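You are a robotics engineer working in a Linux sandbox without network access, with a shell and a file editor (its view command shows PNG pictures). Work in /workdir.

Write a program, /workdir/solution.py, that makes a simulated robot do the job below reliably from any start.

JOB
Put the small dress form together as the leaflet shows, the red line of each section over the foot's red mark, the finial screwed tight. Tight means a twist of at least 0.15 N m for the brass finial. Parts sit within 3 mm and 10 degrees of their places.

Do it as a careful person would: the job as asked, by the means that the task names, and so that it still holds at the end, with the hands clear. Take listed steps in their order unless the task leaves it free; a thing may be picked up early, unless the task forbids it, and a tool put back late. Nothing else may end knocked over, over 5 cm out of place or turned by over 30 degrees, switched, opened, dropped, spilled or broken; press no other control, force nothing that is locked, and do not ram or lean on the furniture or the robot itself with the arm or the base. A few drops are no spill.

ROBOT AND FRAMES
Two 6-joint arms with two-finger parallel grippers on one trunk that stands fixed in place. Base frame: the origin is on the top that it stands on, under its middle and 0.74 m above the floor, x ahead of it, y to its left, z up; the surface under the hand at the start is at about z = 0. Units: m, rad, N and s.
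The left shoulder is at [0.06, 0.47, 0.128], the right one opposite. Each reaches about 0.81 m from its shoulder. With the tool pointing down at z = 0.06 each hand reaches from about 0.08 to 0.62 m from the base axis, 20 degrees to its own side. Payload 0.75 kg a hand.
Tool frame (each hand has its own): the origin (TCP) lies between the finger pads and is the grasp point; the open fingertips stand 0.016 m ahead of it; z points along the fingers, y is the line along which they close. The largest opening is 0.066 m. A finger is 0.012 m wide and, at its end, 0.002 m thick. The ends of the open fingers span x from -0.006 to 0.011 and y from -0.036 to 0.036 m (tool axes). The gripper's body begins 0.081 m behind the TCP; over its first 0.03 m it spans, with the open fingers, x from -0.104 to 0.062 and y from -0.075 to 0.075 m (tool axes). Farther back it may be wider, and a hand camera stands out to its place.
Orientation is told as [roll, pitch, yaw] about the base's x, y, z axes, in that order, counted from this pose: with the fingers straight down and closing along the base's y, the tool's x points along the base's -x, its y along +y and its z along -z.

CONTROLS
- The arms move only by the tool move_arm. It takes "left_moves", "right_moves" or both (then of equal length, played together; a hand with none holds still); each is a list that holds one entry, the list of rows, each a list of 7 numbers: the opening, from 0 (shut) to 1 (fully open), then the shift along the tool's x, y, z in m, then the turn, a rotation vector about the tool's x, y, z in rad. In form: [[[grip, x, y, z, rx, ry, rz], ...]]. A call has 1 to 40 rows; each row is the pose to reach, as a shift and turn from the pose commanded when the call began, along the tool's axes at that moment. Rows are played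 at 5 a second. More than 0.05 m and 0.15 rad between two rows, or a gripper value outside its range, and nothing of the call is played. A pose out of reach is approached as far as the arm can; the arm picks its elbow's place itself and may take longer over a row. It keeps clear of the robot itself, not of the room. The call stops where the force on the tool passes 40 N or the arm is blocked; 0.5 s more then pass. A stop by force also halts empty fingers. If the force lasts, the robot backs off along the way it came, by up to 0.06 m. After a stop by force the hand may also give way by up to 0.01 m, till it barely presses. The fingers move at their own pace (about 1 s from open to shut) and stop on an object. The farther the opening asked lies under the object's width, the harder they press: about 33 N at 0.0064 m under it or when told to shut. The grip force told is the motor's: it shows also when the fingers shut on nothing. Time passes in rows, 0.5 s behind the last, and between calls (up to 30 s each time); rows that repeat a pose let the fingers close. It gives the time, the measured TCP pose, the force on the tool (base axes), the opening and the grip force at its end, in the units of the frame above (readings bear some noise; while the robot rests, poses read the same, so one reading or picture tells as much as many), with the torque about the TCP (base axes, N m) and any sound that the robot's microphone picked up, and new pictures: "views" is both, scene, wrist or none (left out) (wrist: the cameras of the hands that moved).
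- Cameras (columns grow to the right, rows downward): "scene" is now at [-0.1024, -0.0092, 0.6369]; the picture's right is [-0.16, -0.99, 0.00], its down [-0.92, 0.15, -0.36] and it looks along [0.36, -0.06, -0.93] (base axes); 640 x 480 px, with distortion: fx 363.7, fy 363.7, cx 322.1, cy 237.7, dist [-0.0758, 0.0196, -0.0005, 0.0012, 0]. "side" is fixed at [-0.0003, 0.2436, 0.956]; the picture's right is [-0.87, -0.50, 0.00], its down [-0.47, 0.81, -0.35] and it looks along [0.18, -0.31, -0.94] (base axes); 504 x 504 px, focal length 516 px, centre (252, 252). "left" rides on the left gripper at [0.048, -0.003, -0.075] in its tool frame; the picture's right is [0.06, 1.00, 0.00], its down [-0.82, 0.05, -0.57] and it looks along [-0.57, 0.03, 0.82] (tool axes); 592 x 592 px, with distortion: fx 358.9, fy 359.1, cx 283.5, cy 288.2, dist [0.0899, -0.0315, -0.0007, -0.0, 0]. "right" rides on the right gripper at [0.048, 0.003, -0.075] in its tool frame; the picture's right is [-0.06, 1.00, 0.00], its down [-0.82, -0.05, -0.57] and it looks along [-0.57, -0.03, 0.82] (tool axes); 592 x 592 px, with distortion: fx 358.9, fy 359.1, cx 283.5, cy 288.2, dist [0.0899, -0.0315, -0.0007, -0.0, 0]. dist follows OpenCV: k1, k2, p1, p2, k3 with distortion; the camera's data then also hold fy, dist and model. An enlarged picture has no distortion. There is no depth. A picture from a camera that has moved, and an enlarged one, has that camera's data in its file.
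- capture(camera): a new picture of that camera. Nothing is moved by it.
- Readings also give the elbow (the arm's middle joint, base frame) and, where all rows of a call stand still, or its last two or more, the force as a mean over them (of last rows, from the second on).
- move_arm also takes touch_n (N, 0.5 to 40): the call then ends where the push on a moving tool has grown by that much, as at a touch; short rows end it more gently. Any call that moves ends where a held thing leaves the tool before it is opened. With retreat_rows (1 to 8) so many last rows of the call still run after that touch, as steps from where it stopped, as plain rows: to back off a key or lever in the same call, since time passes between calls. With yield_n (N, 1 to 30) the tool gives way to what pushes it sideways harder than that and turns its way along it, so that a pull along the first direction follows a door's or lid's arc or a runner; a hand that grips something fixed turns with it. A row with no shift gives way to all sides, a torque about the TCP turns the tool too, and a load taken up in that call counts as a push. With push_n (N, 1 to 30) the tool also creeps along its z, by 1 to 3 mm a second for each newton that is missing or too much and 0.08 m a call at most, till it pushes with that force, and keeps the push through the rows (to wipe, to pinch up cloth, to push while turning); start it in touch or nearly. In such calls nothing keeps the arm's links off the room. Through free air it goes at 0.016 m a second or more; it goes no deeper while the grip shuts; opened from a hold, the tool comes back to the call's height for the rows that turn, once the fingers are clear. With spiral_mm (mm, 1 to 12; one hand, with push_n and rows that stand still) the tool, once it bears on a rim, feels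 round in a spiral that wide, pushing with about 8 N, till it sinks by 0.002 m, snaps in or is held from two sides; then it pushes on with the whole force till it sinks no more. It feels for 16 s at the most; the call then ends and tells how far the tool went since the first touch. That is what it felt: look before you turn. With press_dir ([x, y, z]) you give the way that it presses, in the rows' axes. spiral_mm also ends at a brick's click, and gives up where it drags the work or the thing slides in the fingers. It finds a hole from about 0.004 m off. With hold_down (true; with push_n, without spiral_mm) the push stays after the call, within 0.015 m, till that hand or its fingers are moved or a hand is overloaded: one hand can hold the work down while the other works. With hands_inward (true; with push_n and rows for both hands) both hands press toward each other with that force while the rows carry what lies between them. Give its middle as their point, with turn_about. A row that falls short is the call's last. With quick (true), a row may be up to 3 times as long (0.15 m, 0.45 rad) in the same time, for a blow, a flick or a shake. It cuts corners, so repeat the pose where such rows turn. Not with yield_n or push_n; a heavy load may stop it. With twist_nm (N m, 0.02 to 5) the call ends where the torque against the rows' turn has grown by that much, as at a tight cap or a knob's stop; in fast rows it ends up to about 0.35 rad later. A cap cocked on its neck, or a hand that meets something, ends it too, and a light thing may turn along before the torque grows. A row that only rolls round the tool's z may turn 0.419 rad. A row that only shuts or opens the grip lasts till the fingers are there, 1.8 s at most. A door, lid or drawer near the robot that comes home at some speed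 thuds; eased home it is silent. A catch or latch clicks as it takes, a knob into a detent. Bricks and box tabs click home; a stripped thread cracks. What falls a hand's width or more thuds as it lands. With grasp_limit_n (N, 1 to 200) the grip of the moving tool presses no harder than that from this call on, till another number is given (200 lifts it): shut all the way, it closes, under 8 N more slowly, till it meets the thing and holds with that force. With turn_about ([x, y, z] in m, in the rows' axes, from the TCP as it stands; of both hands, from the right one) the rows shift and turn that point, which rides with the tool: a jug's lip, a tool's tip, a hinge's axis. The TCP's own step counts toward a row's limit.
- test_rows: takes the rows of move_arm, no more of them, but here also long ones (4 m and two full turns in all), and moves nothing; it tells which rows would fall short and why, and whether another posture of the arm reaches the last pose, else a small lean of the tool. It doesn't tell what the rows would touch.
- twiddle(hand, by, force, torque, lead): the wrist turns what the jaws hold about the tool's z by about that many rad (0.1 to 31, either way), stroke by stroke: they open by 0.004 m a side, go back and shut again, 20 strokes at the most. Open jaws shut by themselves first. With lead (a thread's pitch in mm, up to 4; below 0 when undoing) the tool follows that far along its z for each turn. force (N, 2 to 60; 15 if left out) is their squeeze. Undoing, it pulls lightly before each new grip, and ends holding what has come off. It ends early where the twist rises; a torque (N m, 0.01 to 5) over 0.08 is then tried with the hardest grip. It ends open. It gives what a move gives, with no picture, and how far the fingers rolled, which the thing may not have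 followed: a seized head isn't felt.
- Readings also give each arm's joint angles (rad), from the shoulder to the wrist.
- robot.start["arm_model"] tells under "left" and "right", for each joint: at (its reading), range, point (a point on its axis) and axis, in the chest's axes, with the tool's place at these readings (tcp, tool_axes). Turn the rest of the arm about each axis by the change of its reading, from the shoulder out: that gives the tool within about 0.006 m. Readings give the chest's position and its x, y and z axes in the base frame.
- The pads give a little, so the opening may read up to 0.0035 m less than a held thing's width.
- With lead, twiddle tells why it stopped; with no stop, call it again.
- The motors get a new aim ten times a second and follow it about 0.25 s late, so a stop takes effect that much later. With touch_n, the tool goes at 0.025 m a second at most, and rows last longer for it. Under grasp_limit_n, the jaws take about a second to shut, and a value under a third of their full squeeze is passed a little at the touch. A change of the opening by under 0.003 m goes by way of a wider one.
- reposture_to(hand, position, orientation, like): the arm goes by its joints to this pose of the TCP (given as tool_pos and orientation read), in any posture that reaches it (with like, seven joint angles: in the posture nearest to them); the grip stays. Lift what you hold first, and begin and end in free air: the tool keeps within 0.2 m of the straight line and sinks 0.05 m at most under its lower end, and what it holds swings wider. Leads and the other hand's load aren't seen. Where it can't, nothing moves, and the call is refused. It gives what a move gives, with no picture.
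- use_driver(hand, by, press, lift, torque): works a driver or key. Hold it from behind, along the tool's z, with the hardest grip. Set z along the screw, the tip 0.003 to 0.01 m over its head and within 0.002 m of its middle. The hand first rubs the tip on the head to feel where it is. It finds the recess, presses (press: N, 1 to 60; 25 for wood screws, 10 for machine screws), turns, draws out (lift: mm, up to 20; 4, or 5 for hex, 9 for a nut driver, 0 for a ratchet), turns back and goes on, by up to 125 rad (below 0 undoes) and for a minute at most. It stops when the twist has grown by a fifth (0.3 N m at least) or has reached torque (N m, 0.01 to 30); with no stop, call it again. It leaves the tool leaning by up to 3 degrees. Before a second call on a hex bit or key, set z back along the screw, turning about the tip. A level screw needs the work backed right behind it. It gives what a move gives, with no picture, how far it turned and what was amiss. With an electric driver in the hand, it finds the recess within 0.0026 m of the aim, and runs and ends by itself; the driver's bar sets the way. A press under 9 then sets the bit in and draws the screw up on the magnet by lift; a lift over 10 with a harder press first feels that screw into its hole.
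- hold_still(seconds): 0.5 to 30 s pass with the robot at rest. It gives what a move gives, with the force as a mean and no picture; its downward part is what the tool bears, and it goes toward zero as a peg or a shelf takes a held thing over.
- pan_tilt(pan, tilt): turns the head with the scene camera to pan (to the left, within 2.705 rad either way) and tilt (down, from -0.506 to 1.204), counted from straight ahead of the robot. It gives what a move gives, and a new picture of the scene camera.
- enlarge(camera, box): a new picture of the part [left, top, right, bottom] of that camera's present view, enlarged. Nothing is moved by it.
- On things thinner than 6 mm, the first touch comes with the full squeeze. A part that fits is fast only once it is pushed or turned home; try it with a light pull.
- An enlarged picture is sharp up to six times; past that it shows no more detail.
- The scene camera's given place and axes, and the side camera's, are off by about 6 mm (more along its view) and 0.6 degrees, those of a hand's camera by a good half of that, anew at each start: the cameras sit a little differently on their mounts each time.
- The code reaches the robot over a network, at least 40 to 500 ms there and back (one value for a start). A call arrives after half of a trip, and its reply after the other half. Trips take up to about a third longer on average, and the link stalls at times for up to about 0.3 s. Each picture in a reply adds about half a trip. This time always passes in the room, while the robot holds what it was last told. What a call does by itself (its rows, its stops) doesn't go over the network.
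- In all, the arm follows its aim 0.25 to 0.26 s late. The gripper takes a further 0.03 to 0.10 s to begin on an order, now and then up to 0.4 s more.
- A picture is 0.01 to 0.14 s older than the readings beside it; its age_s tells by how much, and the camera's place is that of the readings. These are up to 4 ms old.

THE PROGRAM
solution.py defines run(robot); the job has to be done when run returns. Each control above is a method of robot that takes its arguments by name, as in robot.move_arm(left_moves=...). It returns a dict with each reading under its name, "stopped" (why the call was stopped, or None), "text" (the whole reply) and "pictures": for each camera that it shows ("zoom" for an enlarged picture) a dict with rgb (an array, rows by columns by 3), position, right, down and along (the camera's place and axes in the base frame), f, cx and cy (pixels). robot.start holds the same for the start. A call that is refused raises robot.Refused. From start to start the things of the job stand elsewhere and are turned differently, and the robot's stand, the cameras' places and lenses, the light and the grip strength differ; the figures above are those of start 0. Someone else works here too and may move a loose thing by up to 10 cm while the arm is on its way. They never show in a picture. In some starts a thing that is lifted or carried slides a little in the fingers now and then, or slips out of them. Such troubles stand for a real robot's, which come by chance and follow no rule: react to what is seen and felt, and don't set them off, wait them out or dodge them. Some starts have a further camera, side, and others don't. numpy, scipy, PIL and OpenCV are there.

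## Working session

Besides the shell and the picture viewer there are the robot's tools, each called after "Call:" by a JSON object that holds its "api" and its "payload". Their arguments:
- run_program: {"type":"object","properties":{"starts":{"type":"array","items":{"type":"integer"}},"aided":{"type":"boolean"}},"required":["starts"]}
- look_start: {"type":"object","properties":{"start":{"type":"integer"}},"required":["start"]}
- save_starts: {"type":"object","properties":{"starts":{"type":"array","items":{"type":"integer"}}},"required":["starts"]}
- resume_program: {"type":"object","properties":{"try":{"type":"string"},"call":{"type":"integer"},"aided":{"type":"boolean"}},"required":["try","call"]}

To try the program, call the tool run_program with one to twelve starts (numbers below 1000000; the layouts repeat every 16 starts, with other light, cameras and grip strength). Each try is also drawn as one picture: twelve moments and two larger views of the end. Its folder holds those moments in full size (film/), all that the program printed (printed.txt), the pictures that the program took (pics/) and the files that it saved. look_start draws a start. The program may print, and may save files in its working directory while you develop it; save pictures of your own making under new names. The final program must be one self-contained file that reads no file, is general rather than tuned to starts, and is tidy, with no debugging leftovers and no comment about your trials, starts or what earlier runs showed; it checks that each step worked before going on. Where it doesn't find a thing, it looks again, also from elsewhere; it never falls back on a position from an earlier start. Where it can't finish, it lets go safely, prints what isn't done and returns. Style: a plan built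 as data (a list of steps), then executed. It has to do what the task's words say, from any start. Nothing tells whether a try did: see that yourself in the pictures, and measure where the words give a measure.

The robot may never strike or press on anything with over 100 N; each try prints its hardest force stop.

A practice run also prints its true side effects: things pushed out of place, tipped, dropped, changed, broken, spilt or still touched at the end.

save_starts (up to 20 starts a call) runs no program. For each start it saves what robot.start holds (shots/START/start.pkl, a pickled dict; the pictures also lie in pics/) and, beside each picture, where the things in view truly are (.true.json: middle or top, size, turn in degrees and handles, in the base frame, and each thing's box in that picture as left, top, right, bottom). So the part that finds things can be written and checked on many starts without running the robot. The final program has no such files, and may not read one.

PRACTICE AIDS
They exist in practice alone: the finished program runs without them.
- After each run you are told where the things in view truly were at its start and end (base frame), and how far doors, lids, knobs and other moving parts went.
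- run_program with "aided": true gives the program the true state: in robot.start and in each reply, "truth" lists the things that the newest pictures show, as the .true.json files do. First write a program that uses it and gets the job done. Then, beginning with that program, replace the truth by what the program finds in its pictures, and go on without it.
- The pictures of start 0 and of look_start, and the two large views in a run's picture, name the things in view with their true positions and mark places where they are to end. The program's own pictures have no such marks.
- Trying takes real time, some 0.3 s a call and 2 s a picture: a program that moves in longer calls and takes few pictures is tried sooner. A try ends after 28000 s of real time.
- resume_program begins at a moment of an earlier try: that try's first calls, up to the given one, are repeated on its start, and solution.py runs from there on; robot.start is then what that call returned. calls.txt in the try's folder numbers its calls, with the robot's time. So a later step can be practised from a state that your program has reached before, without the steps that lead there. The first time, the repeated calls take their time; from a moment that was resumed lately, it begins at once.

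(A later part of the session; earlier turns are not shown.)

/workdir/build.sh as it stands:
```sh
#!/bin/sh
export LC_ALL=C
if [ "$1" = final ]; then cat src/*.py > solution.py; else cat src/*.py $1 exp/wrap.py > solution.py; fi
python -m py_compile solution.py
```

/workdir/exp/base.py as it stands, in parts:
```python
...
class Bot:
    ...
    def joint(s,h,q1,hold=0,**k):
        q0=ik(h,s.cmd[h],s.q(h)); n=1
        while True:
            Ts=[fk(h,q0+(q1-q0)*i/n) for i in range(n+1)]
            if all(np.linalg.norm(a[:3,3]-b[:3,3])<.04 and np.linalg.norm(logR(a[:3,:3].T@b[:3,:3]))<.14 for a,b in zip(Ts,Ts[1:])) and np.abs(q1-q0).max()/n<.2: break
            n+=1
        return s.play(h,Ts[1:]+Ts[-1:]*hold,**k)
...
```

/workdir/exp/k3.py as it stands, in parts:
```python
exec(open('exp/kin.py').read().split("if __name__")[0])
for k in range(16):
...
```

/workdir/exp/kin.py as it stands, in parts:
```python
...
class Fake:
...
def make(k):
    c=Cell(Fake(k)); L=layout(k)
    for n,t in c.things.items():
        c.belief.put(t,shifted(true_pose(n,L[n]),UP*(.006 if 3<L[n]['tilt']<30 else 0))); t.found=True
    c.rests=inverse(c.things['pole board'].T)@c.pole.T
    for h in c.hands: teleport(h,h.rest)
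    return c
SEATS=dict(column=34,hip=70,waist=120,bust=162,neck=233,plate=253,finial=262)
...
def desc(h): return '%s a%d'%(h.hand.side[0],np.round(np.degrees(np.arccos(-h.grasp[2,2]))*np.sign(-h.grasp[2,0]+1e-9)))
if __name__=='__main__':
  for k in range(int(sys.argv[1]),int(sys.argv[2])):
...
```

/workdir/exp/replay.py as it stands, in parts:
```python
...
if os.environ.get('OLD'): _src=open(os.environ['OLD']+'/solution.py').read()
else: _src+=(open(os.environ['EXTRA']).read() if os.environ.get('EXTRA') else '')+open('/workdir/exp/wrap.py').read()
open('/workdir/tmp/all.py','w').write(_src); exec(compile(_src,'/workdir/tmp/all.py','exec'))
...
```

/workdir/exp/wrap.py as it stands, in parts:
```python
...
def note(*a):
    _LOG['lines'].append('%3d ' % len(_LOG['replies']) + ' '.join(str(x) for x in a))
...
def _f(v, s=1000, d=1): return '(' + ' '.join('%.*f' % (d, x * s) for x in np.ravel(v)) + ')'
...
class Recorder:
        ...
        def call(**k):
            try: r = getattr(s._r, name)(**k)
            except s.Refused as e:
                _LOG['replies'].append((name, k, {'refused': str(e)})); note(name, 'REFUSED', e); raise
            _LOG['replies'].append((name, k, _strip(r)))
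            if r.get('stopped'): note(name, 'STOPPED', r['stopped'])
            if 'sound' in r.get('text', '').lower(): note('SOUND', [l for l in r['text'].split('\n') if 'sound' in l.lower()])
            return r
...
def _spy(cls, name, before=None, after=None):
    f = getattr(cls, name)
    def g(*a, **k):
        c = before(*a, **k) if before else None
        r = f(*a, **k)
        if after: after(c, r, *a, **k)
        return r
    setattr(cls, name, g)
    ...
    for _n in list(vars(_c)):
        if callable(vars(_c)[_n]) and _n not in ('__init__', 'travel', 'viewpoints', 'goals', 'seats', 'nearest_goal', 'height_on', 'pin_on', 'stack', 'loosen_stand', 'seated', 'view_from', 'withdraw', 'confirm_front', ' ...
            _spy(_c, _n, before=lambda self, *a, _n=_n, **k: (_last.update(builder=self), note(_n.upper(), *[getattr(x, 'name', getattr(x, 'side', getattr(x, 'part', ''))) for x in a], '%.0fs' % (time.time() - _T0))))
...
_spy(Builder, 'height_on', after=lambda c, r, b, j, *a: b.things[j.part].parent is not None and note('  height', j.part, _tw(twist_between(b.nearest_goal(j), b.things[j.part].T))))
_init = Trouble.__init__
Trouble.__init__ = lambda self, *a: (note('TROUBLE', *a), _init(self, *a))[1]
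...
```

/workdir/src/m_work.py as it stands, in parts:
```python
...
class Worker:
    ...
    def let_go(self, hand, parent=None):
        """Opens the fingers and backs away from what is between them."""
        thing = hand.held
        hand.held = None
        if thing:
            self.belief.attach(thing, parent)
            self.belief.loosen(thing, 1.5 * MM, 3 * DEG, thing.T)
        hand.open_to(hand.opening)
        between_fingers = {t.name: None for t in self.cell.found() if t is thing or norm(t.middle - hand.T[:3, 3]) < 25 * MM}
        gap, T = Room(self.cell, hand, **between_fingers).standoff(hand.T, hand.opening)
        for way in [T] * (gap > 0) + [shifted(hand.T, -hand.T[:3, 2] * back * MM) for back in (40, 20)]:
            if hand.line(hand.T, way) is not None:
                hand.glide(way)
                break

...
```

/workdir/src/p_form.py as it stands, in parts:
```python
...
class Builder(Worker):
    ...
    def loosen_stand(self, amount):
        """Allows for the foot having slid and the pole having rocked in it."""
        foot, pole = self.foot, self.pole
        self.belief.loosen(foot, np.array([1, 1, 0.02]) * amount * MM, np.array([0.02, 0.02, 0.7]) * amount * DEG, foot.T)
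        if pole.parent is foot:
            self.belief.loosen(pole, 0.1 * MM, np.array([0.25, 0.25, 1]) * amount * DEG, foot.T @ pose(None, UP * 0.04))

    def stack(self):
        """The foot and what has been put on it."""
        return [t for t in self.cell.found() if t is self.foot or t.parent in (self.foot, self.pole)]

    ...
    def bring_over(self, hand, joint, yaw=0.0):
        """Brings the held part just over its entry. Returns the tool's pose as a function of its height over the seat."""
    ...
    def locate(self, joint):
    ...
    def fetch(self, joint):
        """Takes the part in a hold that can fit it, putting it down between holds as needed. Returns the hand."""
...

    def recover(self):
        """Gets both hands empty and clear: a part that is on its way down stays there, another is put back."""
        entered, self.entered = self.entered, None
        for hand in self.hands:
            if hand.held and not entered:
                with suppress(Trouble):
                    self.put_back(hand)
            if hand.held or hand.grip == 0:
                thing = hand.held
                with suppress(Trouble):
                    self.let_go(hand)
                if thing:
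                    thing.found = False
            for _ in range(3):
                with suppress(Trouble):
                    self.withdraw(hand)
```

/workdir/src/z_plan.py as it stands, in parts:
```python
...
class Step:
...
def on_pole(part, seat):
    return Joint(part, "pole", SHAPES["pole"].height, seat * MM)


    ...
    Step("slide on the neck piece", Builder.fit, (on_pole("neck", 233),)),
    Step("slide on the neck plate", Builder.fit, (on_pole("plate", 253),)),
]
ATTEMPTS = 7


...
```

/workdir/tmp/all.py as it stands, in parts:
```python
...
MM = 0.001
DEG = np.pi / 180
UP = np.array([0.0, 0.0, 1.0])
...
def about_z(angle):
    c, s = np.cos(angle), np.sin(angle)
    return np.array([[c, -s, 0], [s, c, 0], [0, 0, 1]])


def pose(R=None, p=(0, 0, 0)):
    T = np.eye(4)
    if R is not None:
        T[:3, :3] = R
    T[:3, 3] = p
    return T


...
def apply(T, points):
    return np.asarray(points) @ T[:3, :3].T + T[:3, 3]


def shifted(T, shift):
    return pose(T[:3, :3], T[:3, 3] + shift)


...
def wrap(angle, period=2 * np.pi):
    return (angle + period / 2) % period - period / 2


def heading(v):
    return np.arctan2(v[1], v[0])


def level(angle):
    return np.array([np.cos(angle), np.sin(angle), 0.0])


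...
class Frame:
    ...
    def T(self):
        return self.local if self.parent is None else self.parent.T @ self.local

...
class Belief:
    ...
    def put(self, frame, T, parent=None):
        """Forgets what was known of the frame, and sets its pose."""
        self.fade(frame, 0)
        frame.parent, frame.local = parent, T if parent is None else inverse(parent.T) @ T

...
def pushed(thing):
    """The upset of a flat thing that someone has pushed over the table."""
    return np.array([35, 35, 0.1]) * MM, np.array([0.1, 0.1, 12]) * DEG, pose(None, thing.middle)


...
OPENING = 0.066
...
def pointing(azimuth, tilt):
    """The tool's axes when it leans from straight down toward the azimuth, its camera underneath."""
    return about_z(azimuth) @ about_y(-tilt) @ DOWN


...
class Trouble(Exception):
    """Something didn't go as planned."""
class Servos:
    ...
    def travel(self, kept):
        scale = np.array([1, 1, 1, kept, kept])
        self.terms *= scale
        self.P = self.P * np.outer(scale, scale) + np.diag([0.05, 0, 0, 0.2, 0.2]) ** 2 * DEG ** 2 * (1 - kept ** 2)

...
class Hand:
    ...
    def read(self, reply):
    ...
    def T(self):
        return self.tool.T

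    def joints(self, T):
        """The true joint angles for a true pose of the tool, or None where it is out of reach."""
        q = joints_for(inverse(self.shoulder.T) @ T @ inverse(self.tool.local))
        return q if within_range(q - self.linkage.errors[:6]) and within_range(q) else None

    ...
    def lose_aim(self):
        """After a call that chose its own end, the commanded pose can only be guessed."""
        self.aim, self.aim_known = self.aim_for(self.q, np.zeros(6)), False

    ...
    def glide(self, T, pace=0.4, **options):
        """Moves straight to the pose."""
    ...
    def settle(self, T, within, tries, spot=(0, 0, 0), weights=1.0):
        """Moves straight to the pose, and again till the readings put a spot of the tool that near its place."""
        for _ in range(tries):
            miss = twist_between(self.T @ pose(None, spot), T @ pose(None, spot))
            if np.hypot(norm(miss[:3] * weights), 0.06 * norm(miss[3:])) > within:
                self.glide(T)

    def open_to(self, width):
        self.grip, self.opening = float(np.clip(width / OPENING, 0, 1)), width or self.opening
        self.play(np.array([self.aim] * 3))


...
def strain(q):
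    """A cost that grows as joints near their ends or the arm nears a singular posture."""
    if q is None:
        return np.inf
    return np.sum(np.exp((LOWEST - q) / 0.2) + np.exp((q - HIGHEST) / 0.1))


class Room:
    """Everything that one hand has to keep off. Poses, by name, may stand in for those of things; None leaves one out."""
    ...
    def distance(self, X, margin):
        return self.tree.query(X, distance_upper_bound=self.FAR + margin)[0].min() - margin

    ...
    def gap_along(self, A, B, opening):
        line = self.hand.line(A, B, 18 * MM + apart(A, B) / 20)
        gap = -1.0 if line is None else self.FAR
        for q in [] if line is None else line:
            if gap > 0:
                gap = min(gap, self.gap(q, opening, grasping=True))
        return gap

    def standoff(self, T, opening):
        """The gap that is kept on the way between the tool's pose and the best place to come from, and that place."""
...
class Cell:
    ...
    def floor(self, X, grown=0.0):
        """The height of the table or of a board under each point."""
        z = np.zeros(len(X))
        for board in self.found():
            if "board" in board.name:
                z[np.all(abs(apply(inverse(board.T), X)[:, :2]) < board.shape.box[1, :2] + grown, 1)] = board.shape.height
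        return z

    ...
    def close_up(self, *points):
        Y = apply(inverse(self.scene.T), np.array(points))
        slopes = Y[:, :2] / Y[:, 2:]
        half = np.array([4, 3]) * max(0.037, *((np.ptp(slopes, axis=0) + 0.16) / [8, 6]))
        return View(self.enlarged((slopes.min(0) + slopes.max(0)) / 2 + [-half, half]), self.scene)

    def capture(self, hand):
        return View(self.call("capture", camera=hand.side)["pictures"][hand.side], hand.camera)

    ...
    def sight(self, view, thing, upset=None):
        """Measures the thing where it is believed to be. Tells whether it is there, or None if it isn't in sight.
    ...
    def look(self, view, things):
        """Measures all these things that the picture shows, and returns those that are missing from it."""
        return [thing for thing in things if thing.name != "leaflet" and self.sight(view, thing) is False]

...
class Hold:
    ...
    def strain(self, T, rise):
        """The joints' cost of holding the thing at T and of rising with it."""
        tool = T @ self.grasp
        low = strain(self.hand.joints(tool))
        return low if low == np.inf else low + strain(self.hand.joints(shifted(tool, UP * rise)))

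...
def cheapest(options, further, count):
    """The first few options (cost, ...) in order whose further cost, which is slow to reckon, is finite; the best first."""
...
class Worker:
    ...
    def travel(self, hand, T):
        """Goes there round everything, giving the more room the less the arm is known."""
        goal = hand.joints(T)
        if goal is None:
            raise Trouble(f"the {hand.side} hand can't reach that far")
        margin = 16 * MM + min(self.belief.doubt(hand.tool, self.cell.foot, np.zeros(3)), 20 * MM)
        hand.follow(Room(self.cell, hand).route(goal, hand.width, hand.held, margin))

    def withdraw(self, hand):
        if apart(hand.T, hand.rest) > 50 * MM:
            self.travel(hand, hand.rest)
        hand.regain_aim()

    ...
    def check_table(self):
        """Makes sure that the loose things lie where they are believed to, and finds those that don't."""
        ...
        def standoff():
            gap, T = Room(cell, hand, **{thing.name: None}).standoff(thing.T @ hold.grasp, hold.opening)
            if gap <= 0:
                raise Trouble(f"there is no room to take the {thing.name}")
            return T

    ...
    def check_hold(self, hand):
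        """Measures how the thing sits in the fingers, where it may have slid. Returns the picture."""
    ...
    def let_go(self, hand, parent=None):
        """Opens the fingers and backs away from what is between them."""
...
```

Call:
{"api": "run_program", "payload": {"starts": [11,18,20,23], "aided": true}}

```text
start 11: the program ran to its end; ended at 176 s after 60 calls; force stops 0; side effects: none; picture: runs/010_start11/film.png
truly, at the start (base frame, m): iron foot middle [0.181, -0.022, 0.02], turned -117.0 degrees; square pole middle [0.156, -0.34, 0.028], turned 90.0 degrees; wooden column middle [0.016, -0.184, 0.022], turned 124.0 degrees; hip section middle [0.312, -0.036, 0.025], turned -82.0 degrees; waist section middle [0.026, 0.123, 0.029], turned -112.0 degrees; bust section middle [0.155, 0.152, 0.044], turned 160.0 degrees; neck piece middle [0.323, -0.208, 0.01], turned 143.0 degrees; neck plate middle [0.297, 0.227, 0.013], turned 158.0 degrees; brass finial middle [0.17, -0.137, 0.015], turned -9.0 degrees; pink scarf middle [0.395, 0.408, 0.018], its own corners [[0.434, 0.383, 0.001], [0.495, 0.49, 0.001], [0.3, 0.501, 0.001], [0.266, 0.341, 0.001]], 37% lying open; yellow t-shirt middle [0.372, -0.544, 0.009], its own corners (two of the hem, then the upper outer ends) [[0.438, -0.423, 0.002], [0.431, -0.425, 0.016], [0.509, -0.525, 0.009], [0.518, -0.535, 0.01]], the middle of its top edge [0.276, -0.447, 0.023], 32% lying open; dress form leaflet middle [0.49, -0.185, 0.133], turned -96.0 degrees; pole board middle [0.158, -0.28, 0.011], turned -90.0 degrees; section board middle [0.163, 0.186, 0.004], turned -92.0 degrees
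truly, at the end (base frame, m): iron foot middle [0.181, -0.022, 0.02], turned -117.0 degrees; square pole middle [0.181, -0.022, 0.146], turned -117.0 degrees; wooden column middle [0.016, -0.184, 0.022], turned 124.0 degrees; hip section middle [0.312, -0.036, 0.025], turned -82.0 degrees; waist section middle [0.026, 0.123, 0.029], turned -112.0 degrees; bust section middle [0.155, 0.152, 0.044], turned 160.0 degrees; neck piece middle [0.323, -0.208, 0.01], turned 143.0 degrees; neck plate middle [0.297, 0.227, 0.013], turned 158.0 degrees; brass finial middle [0.17, -0.137, 0.015], turned -9.0 degrees; section board middle [0.163, 0.186, 0.004], turned -92.0 degrees; pink scarf middle [0.395, 0.408, 0.018], its own corners [[0.434, 0.383, 0.001], [0.495, 0.49, 0.001], [0.3, 0.501, 0.001], [0.266, 0.341, 0.001]], 37% lying open; pole board middle [0.158, -0.28, 0.011], turned -90.0 degrees; dress form leaflet middle [0.49, -0.185, 0.133], turned -96.0 degrees
EXC TypeError("can't multiply sequence by non-int of type 'numpy.bool'")
calls 60 real 247s cpu 49s troubles 0

start 18: the program ran to its end; ended at 206 s after 63 calls; force stops 0; side effects: none; picture: runs/010_start18/film.png
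truly, at the start (base frame, m): iron foot middle [0.238, 0.032, 0.02], turned -28.0 degrees; square pole middle [0.178, -0.317, 0.028], turned 88.0 degrees; wooden column middle [0.207, -0.088, 0.018], turned -7.0 degrees; hip section middle [0.331, 0.232, 0.03], turned 49.0 degrees; waist section middle [-0.008, 0.312, 0.021], turned 91.0 degrees; bust section middle [0.004, 0.183, 0.036], turned 42.0 degrees; neck piece middle [0.288, -0.262, 0.018], turned 73.0 degrees; neck plate middle [0.183, 0.366, 0.005], turned 12.0 degrees; brass finial middle [0.089, -0.09, 0.015], turned 106.0 degrees; dress form leaflet middle [0.527, -0.133, 0.133], turned -99.0 degrees; pole board middle [0.182, -0.257, 0.011], turned -92.0 degrees; section board middle [0.172, 0.226, 0.004], turned -89.0 degrees; pink scarf middle [0.395, 0.458, 0.018], its own corners [[0.434, 0.434, 0.001], [0.495, 0.54, 0.001], [0.3, 0.551, 0.001], [0.266, 0.391, 0.001]], 37% lying open; yellow t-shirt middle [0.372, -0.494, 0.009], its own corners (two of the hem, then the upper outer ends) [[0.438, -0.373, 0.002], [0.431, -0.374, 0.016], [0.509, -0.475, 0.009], [0.519, -0.485, 0.01]], the middle of its top edge [0.276, -0.397, 0.023], 32% lying open
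truly, at the end (base frame, m): iron foot middle [0.238, 0.032, 0.02], turned -28.0 degrees; square pole middle [0.238, 0.032, 0.146], turned -118.0 degrees; wooden column middle [0.207, -0.088, 0.018], turned -7.0 degrees; hip section middle [0.331, 0.232, 0.03], turned 49.0 degrees; waist section middle [-0.008, 0.312, 0.021], turned 91.0 degrees; bust section middle [0.004, 0.183, 0.036], turned 42.0 degrees; neck piece middle [0.288, -0.262, 0.018], turned 73.0 degrees; neck plate middle [0.183, 0.366, 0.005], turned 12.0 degrees; brass finial middle [0.089, -0.09, 0.015], turned 106.0 degrees; section board middle [0.172, 0.226, 0.004], turned -89.0 degrees; pink scarf middle [0.395, 0.458, 0.018], its own corners [[0.434, 0.434, 0.001], [0.495, 0.54, 0.001], [0.3, 0.551, 0.001], [0.266, 0.391, 0.001]], 37% lying open; pole board middle [0.182, -0.257, 0.011], turned -92.0 degrees; dress form leaflet middle [0.527, -0.133, 0.133], turned -99.0 degrees
EXC TypeError("can't multiply sequence by non-int of type 'numpy.bool'")
calls 63 real 269s cpu 50s troubles 0

start 20: the program ran to its end; ended at 243 s after 95 calls; force stops 0; side effects: none; picture: runs/010_start20/film.png
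truly, at the start (base frame, m): iron foot middle [0.166, -0.035, 0.02], turned 97.0 degrees; square pole middle [0.134, -0.283, 0.028], turned 82.0 degrees; wooden column middle [0.178, -0.193, 0.026], turned -134.0 degrees; hip section middle [0.226, 0.153, 0.033], turned 172.0 degrees; waist section middle [0.078, 0.308, 0.029], turned 23.0 degrees; bust section middle [0.263, 0.263, 0.044], turned 116.0 degrees; neck piece middle [0.316, 0.065, 0.01], turned -3.0 degrees; neck plate middle [-0.019, 0.313, 0.005], turned 168.0 degrees; brass finial middle [0.119, -0.14, 0.023], turned -7.0 degrees; dress form leaflet middle [0.546, -0.132, 0.133], turned -108.0 degrees; section board middle [0.162, 0.228, 0.004], turned -93.0 degrees; pole board middle [0.145, -0.224, 0.011], turned -98.0 degrees; pink scarf middle [0.395, 0.458, 0.018], its own corners [[0.434, 0.434, 0.001], [0.495, 0.54, 0.001], [0.3, 0.551, 0.001], [0.266, 0.391, 0.001]], 37% lying open; yellow t-shirt middle [0.372, -0.494, 0.009], its own corners (two of the hem, then the upper outer ends) [[0.438, -0.373, 0.002], [0.431, -0.374, 0.016], [0.509, -0.475, 0.009], [0.519, -0.485, 0.01]], the middle of its top edge [0.276, -0.397, 0.023], 32% lying open
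truly, at the end (base frame, m): iron foot middle [0.166, -0.035, 0.02], turned 97.0 degrees; square pole middle [0.165, -0.034, 0.146], turned -173.0 degrees; wooden column middle [0.166, -0.034, 0.062], turned -173.0 degrees; hip section middle [0.226, 0.153, 0.033], turned 172.0 degrees; waist section middle [0.078, 0.308, 0.029], turned 23.0 degrees; bust section middle [0.236, 0.251, 0.044], turned 116.0 degrees; neck piece middle [0.316, 0.065, 0.01], turned -3.0 degrees; neck plate middle [-0.019, 0.313, 0.005], turned 168.0 degrees; brass finial middle [0.119, -0.14, 0.023], turned -7.0 degrees; pole board middle [0.145, -0.224, 0.011], turned -98.0 degrees; section board middle [0.162, 0.228, 0.004], turned -93.0 degrees; pink scarf middle [0.395, 0.458, 0.018], its own corners [[0.434, 0.434, 0.001], [0.495, 0.54, 0.001], [0.3, 0.551, 0.001], [0.266, 0.391, 0.001]], 37% lying open; dress form leaflet middle [0.546, -0.132, 0.133], turned -108.0 degrees
EXC TypeError("can't multiply sequence by non-int of type 'numpy.bool'")
calls 95 real 344s cpu 59s troubles 0

start 23: the program ran to its end; ended at 207 s after 65 calls; force stops 0; side effects: none; picture: runs/010_start23/film.png
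truly, at the start (base frame, m): iron foot middle [0.19, 0.004, 0.02], turned -91.0 degrees; square pole middle [0.176, -0.299, 0.028], turned 94.0 degrees; wooden column middle [0.206, -0.098, 0.018], turned -160.0 degrees; hip section middle [0.088, 0.298, 0.033], turned 69.0 degrees; waist section middle [0.079, 0.141, 0.029], turned 113.0 degrees; bust section middle [0.301, 0.058, 0.036], turned -81.0 degrees; neck piece middle [0.165, 0.096, 0.01], turned 173.0 degrees; neck plate middle [-0.006, 0.195, 0.005], turned -71.0 degrees; brass finial middle [0.291, -0.029, 0.015], turned -83.0 degrees; dress form leaflet middle [0.487, -0.108, 0.133], turned -89.0 degrees; pole board middle [0.173, -0.239, 0.011], turned -86.0 degrees; section board middle [0.158, 0.22, 0.004], turned -90.0 degrees; pink scarf middle [0.395, 0.458, 0.018], its own corners [[0.434, 0.433, 0.001], [0.495, 0.54, 0.001], [0.3, 0.551, 0.001], [0.266, 0.391, 0.001]], 37% lying open
truly, at the end (base frame, m): iron foot middle [0.19, 0.004, 0.02], turned -91.0 degrees; square pole middle [0.19, 0.004, 0.146], turned 89.0 degrees; wooden column middle [0.206, -0.098, 0.018], turned -160.0 degrees; hip section middle [0.088, 0.298, 0.033], turned 69.0 degrees; waist section middle [0.079, 0.141, 0.029], turned 113.0 degrees; bust section middle [0.301, 0.058, 0.036], turned -81.0 degrees; neck piece middle [0.165, 0.096, 0.01], turned 173.0 degrees; neck plate middle [-0.006, 0.195, 0.005], turned -71.0 degrees; brass finial middle [0.291, -0.029, 0.015], turned -83.0 degrees; section board middle [0.158, 0.22, 0.004], turned -90.0 degrees; pink scarf middle [0.395, 0.458, 0.018], its own corners [[0.434, 0.433, 0.001], [0.495, 0.54, 0.001], [0.3, 0.551, 0.001], [0.266, 0.391, 0.001]],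 37% lying open; pole board middle [0.173, -0.239, 0.011], turned -86.0 degrees; dress form leaflet middle [0.487, -0.108, 0.133], turned -89.0 degrees
EXC TypeError("can't multiply sequence by non-int of type 'numpy.bool'")
calls 65 real 280s cpu 53s troubles 0
```

```bash
cd /workdir && export LC_ALL=C && sed -i 's/for way in \[T\] \* (gap > 0) + /for way in ([T] if gap > 0 else []) + /' src/m_work.py && ./build.sh && awk '$1>=39' runs/010_start20/notes.txt | grep -v "see.*\(board\|neck\|plate\|finial\|waist\|hip\)" | cut -c1-130 | head -120
```

```text
 39   move right 1 to (329 -470 278) err (-0.4 0.3 -0.2)(-0.0 -0.0 0.0) F (0 1 -1)
 39 FIT pole 199s
 39 CHECK_TABLE 199s
 41    see scene foot True 0.82 n154 d0.6 (-0.0 0.1 0.0)(-0.0 0.0 -0.0)
 41    see scene pole True 0.81 n179 d1.0 (-0.2 -0.2 0.7)(-0.2 0.0 -0.1)
 41    see scene bust False 0.01 n95 d1.0 (0.0 -0.0 0.0)(-0.0 -0.0 0.0)
 41    see scene column True 0.71 n77 d0.7 (0.1 0.1 -0.1)(0.0 0.0 0.0)
 47    see scene bust False 0.01 n179 d0.9 (0.0 0.0 0.0)(-0.1 -0.0 0.1)
 47    cand bust 0.86
 47   find bust True (215 259 44) tilt 0
 47 FETCH pole 212s
 47  choose pole right angle 68 (0.0 2.8 131.1) direct
 47 PICK  pole  212s
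 47 APPROACH  pole 212s
 48   grip right 30.0 -> 30.0
 49   move right 1 to (146 -283 81) err (-0.5 0.5 0.7)(0.0 -0.0 0.1) F (0 0 0)
 50    see hand pole True 0.97 n208 d1.2 (-0.5 0.4 1.1)(0.0 0.0 -0.0)
 51   move right 1 to (127 -280 29) err (0.5 0.1 -0.7)(0.0 0.1 0.1) F (1 0 -0)
 52   grip right 0.0 -> 11.2
 53   move right 1 to (128 -280 69) err (0.9 0.5 -0.9)(0.1 -0.0 -0.2) F (1 1 -2)
 54    see hand pole True 1.00 n43 d2.0 (-0.1 0.2 1.5)(-0.1 1.4 -0.0)
 54 SLIDE_ON right pole 229s
 54 BRING_OVER right pole  229s
 55   move right 2 to (154 -29 193) err (-1.3 1.5 1.3)(0.1 0.2 0.2) F (0 2 -1)
 55 LINE_UP right pole 238s
 56    see hand pole True 0.82 n44 d2.2 (0.0 -0.2 -0.0)(1.2 0.1 -0.0)
 57    see scene foot True 0.75 n278 d0.5 (-0.1 0.1 0.2)(-0.0 -0.0 -0.0)
 57    see scene pole True 0.69 n212 d2.5 (-0.9 3.6 0.7)(-0.1 -0.1 0.0)
 58   move right 1 to (156 -34 180) err (0.9 -1.3 -1.5)(-0.2 0.1 -0.2) F (-0 -0 -1)
 59   move right 1 to (156 -34 181) err (0.9 -0.6 -0.3)(0.0 0.1 -0.2) F (1 -1 -0)
 59 LINE_UP right pole 247s
 60    see hand pole True 0.77 n45 d1.9 first 0.77 (0.1 -0.3 0.0)(0.1 0.0 0.0)
 61    see scene foot True 0.74 n289 d0.4 (-0.0 0.0 0.1)(-0.0 -0.0 0.0)
 61    see scene pole True 0.66 n203 d1.9 (-0.2 0.3 0.3)(-0.0 0.1 0.1)
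 62   move right 1 to (155 -34 176) err (-0.6 -0.7 -1.4)(-0.1 -0.2 0.3) F (-0 -0 -1)
 63   move right 1 to (156 -32 177) err (0.1 0.4 0.1)(0.2 0.2 -0.3) F (1 0 -1)
 64   move right 1 to (156 -32 178) err (0.4 0.9 1.0)(0.1 0.1 -0.1) F (0 1 -0)
 65   move right 1 to (155 -33 177) err (-0.3 -0.2 -0.6)(-0.1 -0.1 0.2) F (-0 -0 -1)
 66   move right 1 to (155 -33 154) err (-0.3 0.0 1.1)(0.1 -0.2 0.3) F (-1 1 0)
 66 LINE_UP right pole 262s
 67    see hand pole True 0.87 n44 d1.8 (0.0 -0.1 0.0)(0.3 0.0 0.0)
 67   height pole (0.2 0.8 11.2)(0.4 -0.2 0.3)
 68   move right 1 to (156 -33 144) err (0.1 -0.0 1.4)(0.1 -0.1 -0.2) F (-0 1 0)
 68 LET_GO right foot 267s
 69   grip right 30.0 -> 30.4
 70   move right 1 to (165 -83 164) err (1.1 0.7 -0.3)(-0.2 0.4 -0.2) F (-0 -1 0)
 72 CHECK_SEAT  pole 273s
 72    see hand pole True 0.84 n213 d9.0 (0.3 1.2 0.9)(-0.5 -0.1 -0.1)
 72    see scene foot True 0.75 n185 d1.9 (-0.2 0.1 0.1)(-0.0 -0.0 0.1)
 72    see scene pole True 0.59 n313 d2.2 (-0.4 -0.7 -1.0)(0.3 0.1 0.1)
 72   height pole (0.1 0.4 0.7)(-0.0 -0.1 -0.2)
 73   move right 1 to (332 -470 278) err (1.6 -0.1 -0.2)(0.1 0.0 -0.1) F (2 0 2)
 73 FIT column 279s
 73 CHECK_TABLE 279s
 75    see scene foot True 0.80 n120 d0.4 (-0.1 -0.0 0.0)(0.0 0.0 0.1)
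 75    see scene bust True 0.85 n94 d0.9 (0.0 0.1 -0.1)(-0.0 0.0 0.0)
 75    see scene column True 0.66 n75 d0.5 (0.1 0.1 -0.0)(0.0 0.0 -0.2)
 75 FETCH column 282s
 75  choose column right angle 56 (-3.2 -0.9 21.2) direct
 75 PICK  column  284s
 75 APPROACH  column 284s
 76   grip right 50.0 -> 50.4
 77   move right 1 to (216 -210 62) err (-0.2 0.4 1.4)(0.3 -0.1 0.2) F (-1 0 -0)
 78    see hand column True 0.78 n202 d0.9 first 0.76 (-0.8 0.1 0.1)(0.0 0.1 -0.0)
 78    see hand foot True 0.76 n86 d0.6 (-0.4 -0.0 0.0)(-0.0 0.0 0.0)
 79   move right 1 to (174 -190 30) err (-1.1 -0.4 0.8)(-0.1 0.0 -0.1) F (-1 -1 -0)
 80   move right 1 to (176 -190 28) err (0.3 -0.2 -1.0)(-0.1 0.1 0.0) F (-1 -1 -0)
 81   move right 1 to (175 -190 28) err (-0.1 0.1 -1.2)(-0.2 0.2 -0.1) F (0 -1 -1)
 82   move right 1 to (175 -190 29) err (-0.4 -0.2 -0.0)(0.1 0.1 0.1) F (1 1 -0)
 83   grip right 0.0 -> 30.4
 84   move right 1 to (175 -191 69) err (-0.0 -0.4 -0.6)(-0.2 0.2 0.2) F (0 -0 -0)
 85    see hand column True 0.73 n147 d1.9 first 0.73 (-0.7 -0.2 -0.1)(-0.1 -0.7 0.1)
 85 SLIDE_ON right column 310s
 85 BRING_OVER right column  310s
 86   move right 2 to (157 -33 323) err (-0.3 -0.4 -0.8)(0.2 -0.1 0.2) F (0 1 0)
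 86 LINE_UP right column 317s
 87    see hand column True 0.64 n153 d1.1 first 0.64 (0.0 -0.1 0.0)(0.1 0.1 0.0)
 88    see hand pole True 0.57 n113 d1.2 (-0.9 -0.6 0.2)(0.1 -0.0 0.0)
 88    see scene pole True 0.64 n168 d0.5 (0.3 0.1 0.1)(-0.0 0.1 0.0)
 88    see scene column True 0.95 n219 d0.7 (0.1 0.3 0.5)(0.1 0.3 -1.0)
 89   move right 1 to (158 -34 310) err (0.6 -0.9 -1.7)(-0.4 0.3 -0.1) F (-1 -1 -2)
 89 LINE_UP right column 323s
 90    see hand column True 0.59 n145 d1.0 first 0.59 (-0.0 -0.1 -0.2)(-0.3 -0.1 0.0)
 90    see hand pole True 0.60 n115 d0.6 (-0.0 -0.1 0.1)(0.0 -0.0 -0.1)
 91   move right 1 to (157 -32 308) err (-0.0 0.6 0.2)(-0.0 -0.3 -0.0) F (1 -0 1)
 92   move right 1 to (157 -32 284) err (0.1 0.5 -0.0)(0.0 0.0 0.1) F (1 0 1)
 92 LINE_UP right column 331s
 93    see hand column True 0.62 n145 d1.1 first 0.61 (-0.0 0.0 -0.1)(-0.2 -0.1 0.0)
 93    see hand pole True 0.57 n69 d1.2 (-0.0 -0.3 0.0)(0.0 -0.0 -0.2)
 93   height column (0.2 0.8 218.2)(-0.2 -0.1 0.2)
 94   move right 1 to (157 -33 66) err (0.0 1.1 1.1)(0.3 0.0 0.1) F (-0 -1 1)
 94 LET_GO right pole 342s
 95   grip right 50.0 -> 50.4
 95 Traceback (most recent call last):
  File "solution.py", line 2046, in run
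    try: _run(Recorder(robot))
         ~~~~^^^^^^^^^^^^^^^^^
  File "solution.py", line 1980, in run
    if not carry_out(builder, step):
           ~~~~~~~~~^^^^^^^^^^^^^^^
  File "solution.py", line 1969, in carry_out
    step.skill(builder, *step.arguments)
    ~~~~~~~~~~^^^^^^^^^^^^^^^^^^^^^^^^^^
  File "solution.py", line 2015, in g
    r = f(*a, **k)
  File "solution.py", line 1915, in fit
    self.slide_on(hand, joint)
    ~~~~~~~~~~~~~^^^^^^^^^^^^^
  File "solution.py", line 2015, in g
    r = f(*a, **k)
  File "solution.py", line 1852, in slide_on
    self.let_go(hand, self.things[joint.base])
    ~~~~~~~~~~~^^^^^^^^^^^^^^^^^^^^^^^^^^^^^^^
  File "solution.py", line 2015, in g
    r = f(*a, **k)
  File "solution.py", line 1714, in let_go
    for way in [T] * (gap > 0) + [shifted(hand.T, -hand.T[:3, 2] * back * MM) for back in (40, 20)]:
               ~~~~^~~~~~~~~~~
TypeError: can't multiply sequence by non-int of type 'numpy.bool'
```

```bash
cd /workdir && export LC_ALL=C && python - <<'E'
f='/workdir/src/p_form.py'; s=open(f).read()
s=s.replace('''    def recover(self):''','''    def stretch(self, joint, shift):
        """The joints' cost for the better hand of holding the part from straight above, were the stand shifted."""
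        top = apply(self.pole.T, UP * (joint.seat + joint.rise + 22 * MM)) + shift
        return min(strain(hand.joints(pose(pointing(heading(top - hand.base[:3, 3]), 0), top))) for hand in self.hands)

    def poking(self, azimuth, roll, short):
        """The tool's pose with its shut fingertips so far short of the foot's rim."""
        R = pointing(azimuth, 45 * DEG) @ about_z(roll)
        tips = self.foot.T[:3, 3] - level(azimuth) * (self.foot.shape.box[1, 0] + short) + UP * 4.5 * MM
        return pose(R, tips - R[:, 2] * 16 * MM)

    def choose_push(self, joint):
        """The hand, its roll, and the direction and length of a push that brings the top of the pole within its reach."""
        cell, stand = self.cell, {thing.name: None for thing in self.stack()}
        rooms = {hand: (Room(cell, hand, foot=None), Room(cell, hand, **stand)) for hand in self.hands}
        rim = self.foot.T[:3, 3] + [level(a) * 60 * MM + UP * 5 * MM for a in np.arange(36) * np.pi / 18]
        options = []
        for azimuth, length in itertools.product(np.arange(36) * np.pi / 18, np.arange(10, 120, 5) * MM):
            swept = np.vstack([rim + level(azimuth) * length * t for t in (0.3, 0.6, 1)])
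            cost = self.stretch(joint, level(azimuth) * length) + length / 0.05 + 4 * (length > 42 * MM)
            if cost < np.inf and not cell.floor(swept).any() and rooms[self.hands[0]][1].distance(swept, 5 * MM) > 0:
                for hand, roll in itertools.product(self.hands, (-np.pi / 2, np.pi / 2)):
                    ends = [hand.joints(self.poking(azimuth, roll, short)) for short in (10 * MM, -length)]
                    options.append((cost + strain(ends[0]) + strain(ends[1]), hand, roll, azimuth, length))

        def risk(hand, roll, azimuth, length):
            first, last = self.poking(azimuth, roll, 0), self.poking(azimuth, roll, -length)
            gap = min(rooms[hand][0].standoff(first, 0)[0], rooms[hand][1].gap_along(first, last, 0))
            return np.exp(-gap / (4 * MM)) if gap > 0 else np.inf

        options = cheapest(options, risk, 8)
        if not options:
            raise Trouble("the foot can't be pushed within reach")
        return options[0][1:]

    def bring_within_reach(self, joint):
        """Pushes the foot a little toward an arm, where neither can come at the top of the pole from straight above."""
        self.check_table()
        if self.stretch(joint, 0) > 1.2:
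            hand, roll, azimuth, length = self.choose_push(joint)
            hand.open_to(0)
            self.travel(hand, Room(self.cell, hand).standoff(self.poking(azimuth, roll, 10 * MM), 0)[1])
            self.cell.look(self.cell.capture(hand), self.stack())
            hand.settle(self.poking(azimuth, roll, 8 * MM), 1.2 * MM, 3, weights=[0.5, 0.5, 1])
            hand.glide(self.poking(azimuth, roll, -length - 3 * MM), 0.15, free=False)
            tips = apply(hand.T, UP * 16 * MM) - apply(self.poking(azimuth, roll, 0), UP * 16 * MM)
            self.foot.local = shifted(self.foot.local, level(azimuth) * (tips @ level(azimuth)))
            self.loosen_stand(5)
            hand.glide(shifted(hand.T, -hand.T[:3, 2] * 50 * MM))
            self.cell.look(self.cell.capture(hand), self.stack())
            self.withdraw(hand)
            view = self.cell.close_up(self.foot.middle, apply(self.pole.T, UP * joint.entry))
            self.cell.sight(view, self.foot, pushed(self.foot))
            self.cell.look(view, self.stack()[1:])
            hand.open_to(OPENING)
            if self.stretch(joint, 0) > 1.5:
                raise Trouble("the top of the pole is still out of reach")

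    def screw_on(self, joint):
        self.locate(joint)
        hand = self.fetch(joint)
        tool_at = self.bring_over(hand, joint)
        hand.glide(tool_at(joint.run - 3 * MM), 0.15, free=False)
        self.check_hold(hand)
        for _ in range(5):
            reply = self.cell.call("twiddle", hand=hand.side, by=31, force=15, torque=0.3, lead=1.0)
            print(reply["stopped"], reply["text"][:330], hand.T[:3, 3])
            self.cell.capture(hand)
        hand.lose_aim()
        self.let_go(hand, self.pole)
        self.withdraw(hand)

    def recover(self):''')
open(f,'w').write(s)
f='/workdir/src/z_plan.py'; s=open(f).read()
s=s.replace('''253),)),
''','''253),)),
    Step("bring the top of the pole within reach", Builder.bring_within_reach, (on_pole("finial", 262),)),
    Step("screw the finial on", Builder.screw_on, (on_pole("finial", 262),)),
''')
open(f,'w').write(s)
f='/workdir/exp/wrap.py'; s=open(f).read()
s=s.replace("'check_hold', 'locate')","'check_hold', 'locate', 'stretch', 'poking')")
s=s.replace("_init = Trouble.__init__","""_spy(Builder, 'choose_push', after=lambda c, r, b, j: note('  push', r[0].side, _f(r[1:3], 57.3, 0), _f(r[3])))
_init = Trouble.__init__""")
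open(f,'w').write(s)
E
./build.sh; cat > exp/k4.py <<'E'
exec(open('exp/kin.py').read().split("if __name__")[0])
for k in range(16):
    b=Builder(Fake(k)); c=make(k); b.cell=c; b.belief,b.things,b.hands,b.foot,b.pole=c.belief,c.things,c.hands,c.foot,c.pole
    c.belief.put(c.pole,c.foot.T@pose(None,UP*.01),c.foot)
    for n,z in SEATS.items():
        if n!='finial': c.belief.put(c.things[n],c.pole.T@pose(None,UP*z*MM),c.pole)
    j=on_pole('finial',262); t=time.time(); s='%d stretch %.2f'%(k,b.stretch(j,0))
    if b.stretch(j,0)>1.2:
        try:
            h,r,a,l=b.choose_push(j); s+=' %s roll %d az %d len %d -> %.2f'%(h.side,r/DEG,a/DEG,l*1000,b.stretch(j,level(a)*l))+str(h.joints(b.poking(a,r,0)))
        except Trouble as e: s+=str(e)
    print(s,'%.1fs'%(time.time()-t),flush=True)
E
OMP_NUM_THREADS=1 python exp/k4.py
```

```text
0 stretch 1.35 left roll -90 az 219 len 20 -> 0.58[-0.984  0.525  1.778 -0.978  1.011  0.51 ] 0.5s
1 stretch 0.23 0.0s
2 stretch inf right roll 90 az 119 len 35 -> 0.51[ 0.845  0.529  1.769  1.056  0.88  -0.405] 0.4s
3 stretch inf right roll 90 az 130 len 35 -> 0.51[ 0.949  0.45   1.921  1.079  0.89  -0.518] 0.5s
4 stretch 0.80 0.0s
5 stretch 0.61 0.0s
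6 stretch inf right roll 90 az 149 len 35 -> 0.71[ 0.936  0.633  1.571  0.851  1.208 -0.541] 1.0s
7 stretch inf right roll 90 az 119 len 40 -> 0.71[ 0.891  0.407  2.     1.163  0.802 -0.515] 0.4s
8 stretch 0.37 0.0s
9 stretch inf right roll 90 az 119 len 40 -> 0.77[ 0.884  0.409  1.996  1.157  0.808 -0.516] 0.4s
10 stretch inf left roll -90 az 239 len 35 -> 0.46[-0.827  0.588  1.656 -1.013  0.92   0.354] 0.5s
11 stretch inf left roll -90 az 230 len 30 -> 0.49[-0.911  0.508  1.809 -1.027  0.94   0.477] 0.5s
12 stretch inf left roll -90 az 230 len 35 -> 0.48[-0.828  0.634  1.569 -0.936  1.057  0.406] 0.5s
13 stretch inf left roll -90 az 210 len 30 -> 0.67[-0.961  0.617  1.601 -0.865  1.183  0.538] 1.0s
14 stretch inf left roll -90 az 230 len 40 -> 0.74[-0.809  0.596  1.641 -0.946  1.049  0.448] 0.6s
15 stretch inf right roll 90 az 119 len 30 -> 0.51[ 0.861  0.525  1.778  1.065  0.868 -0.402] 0.7s
```

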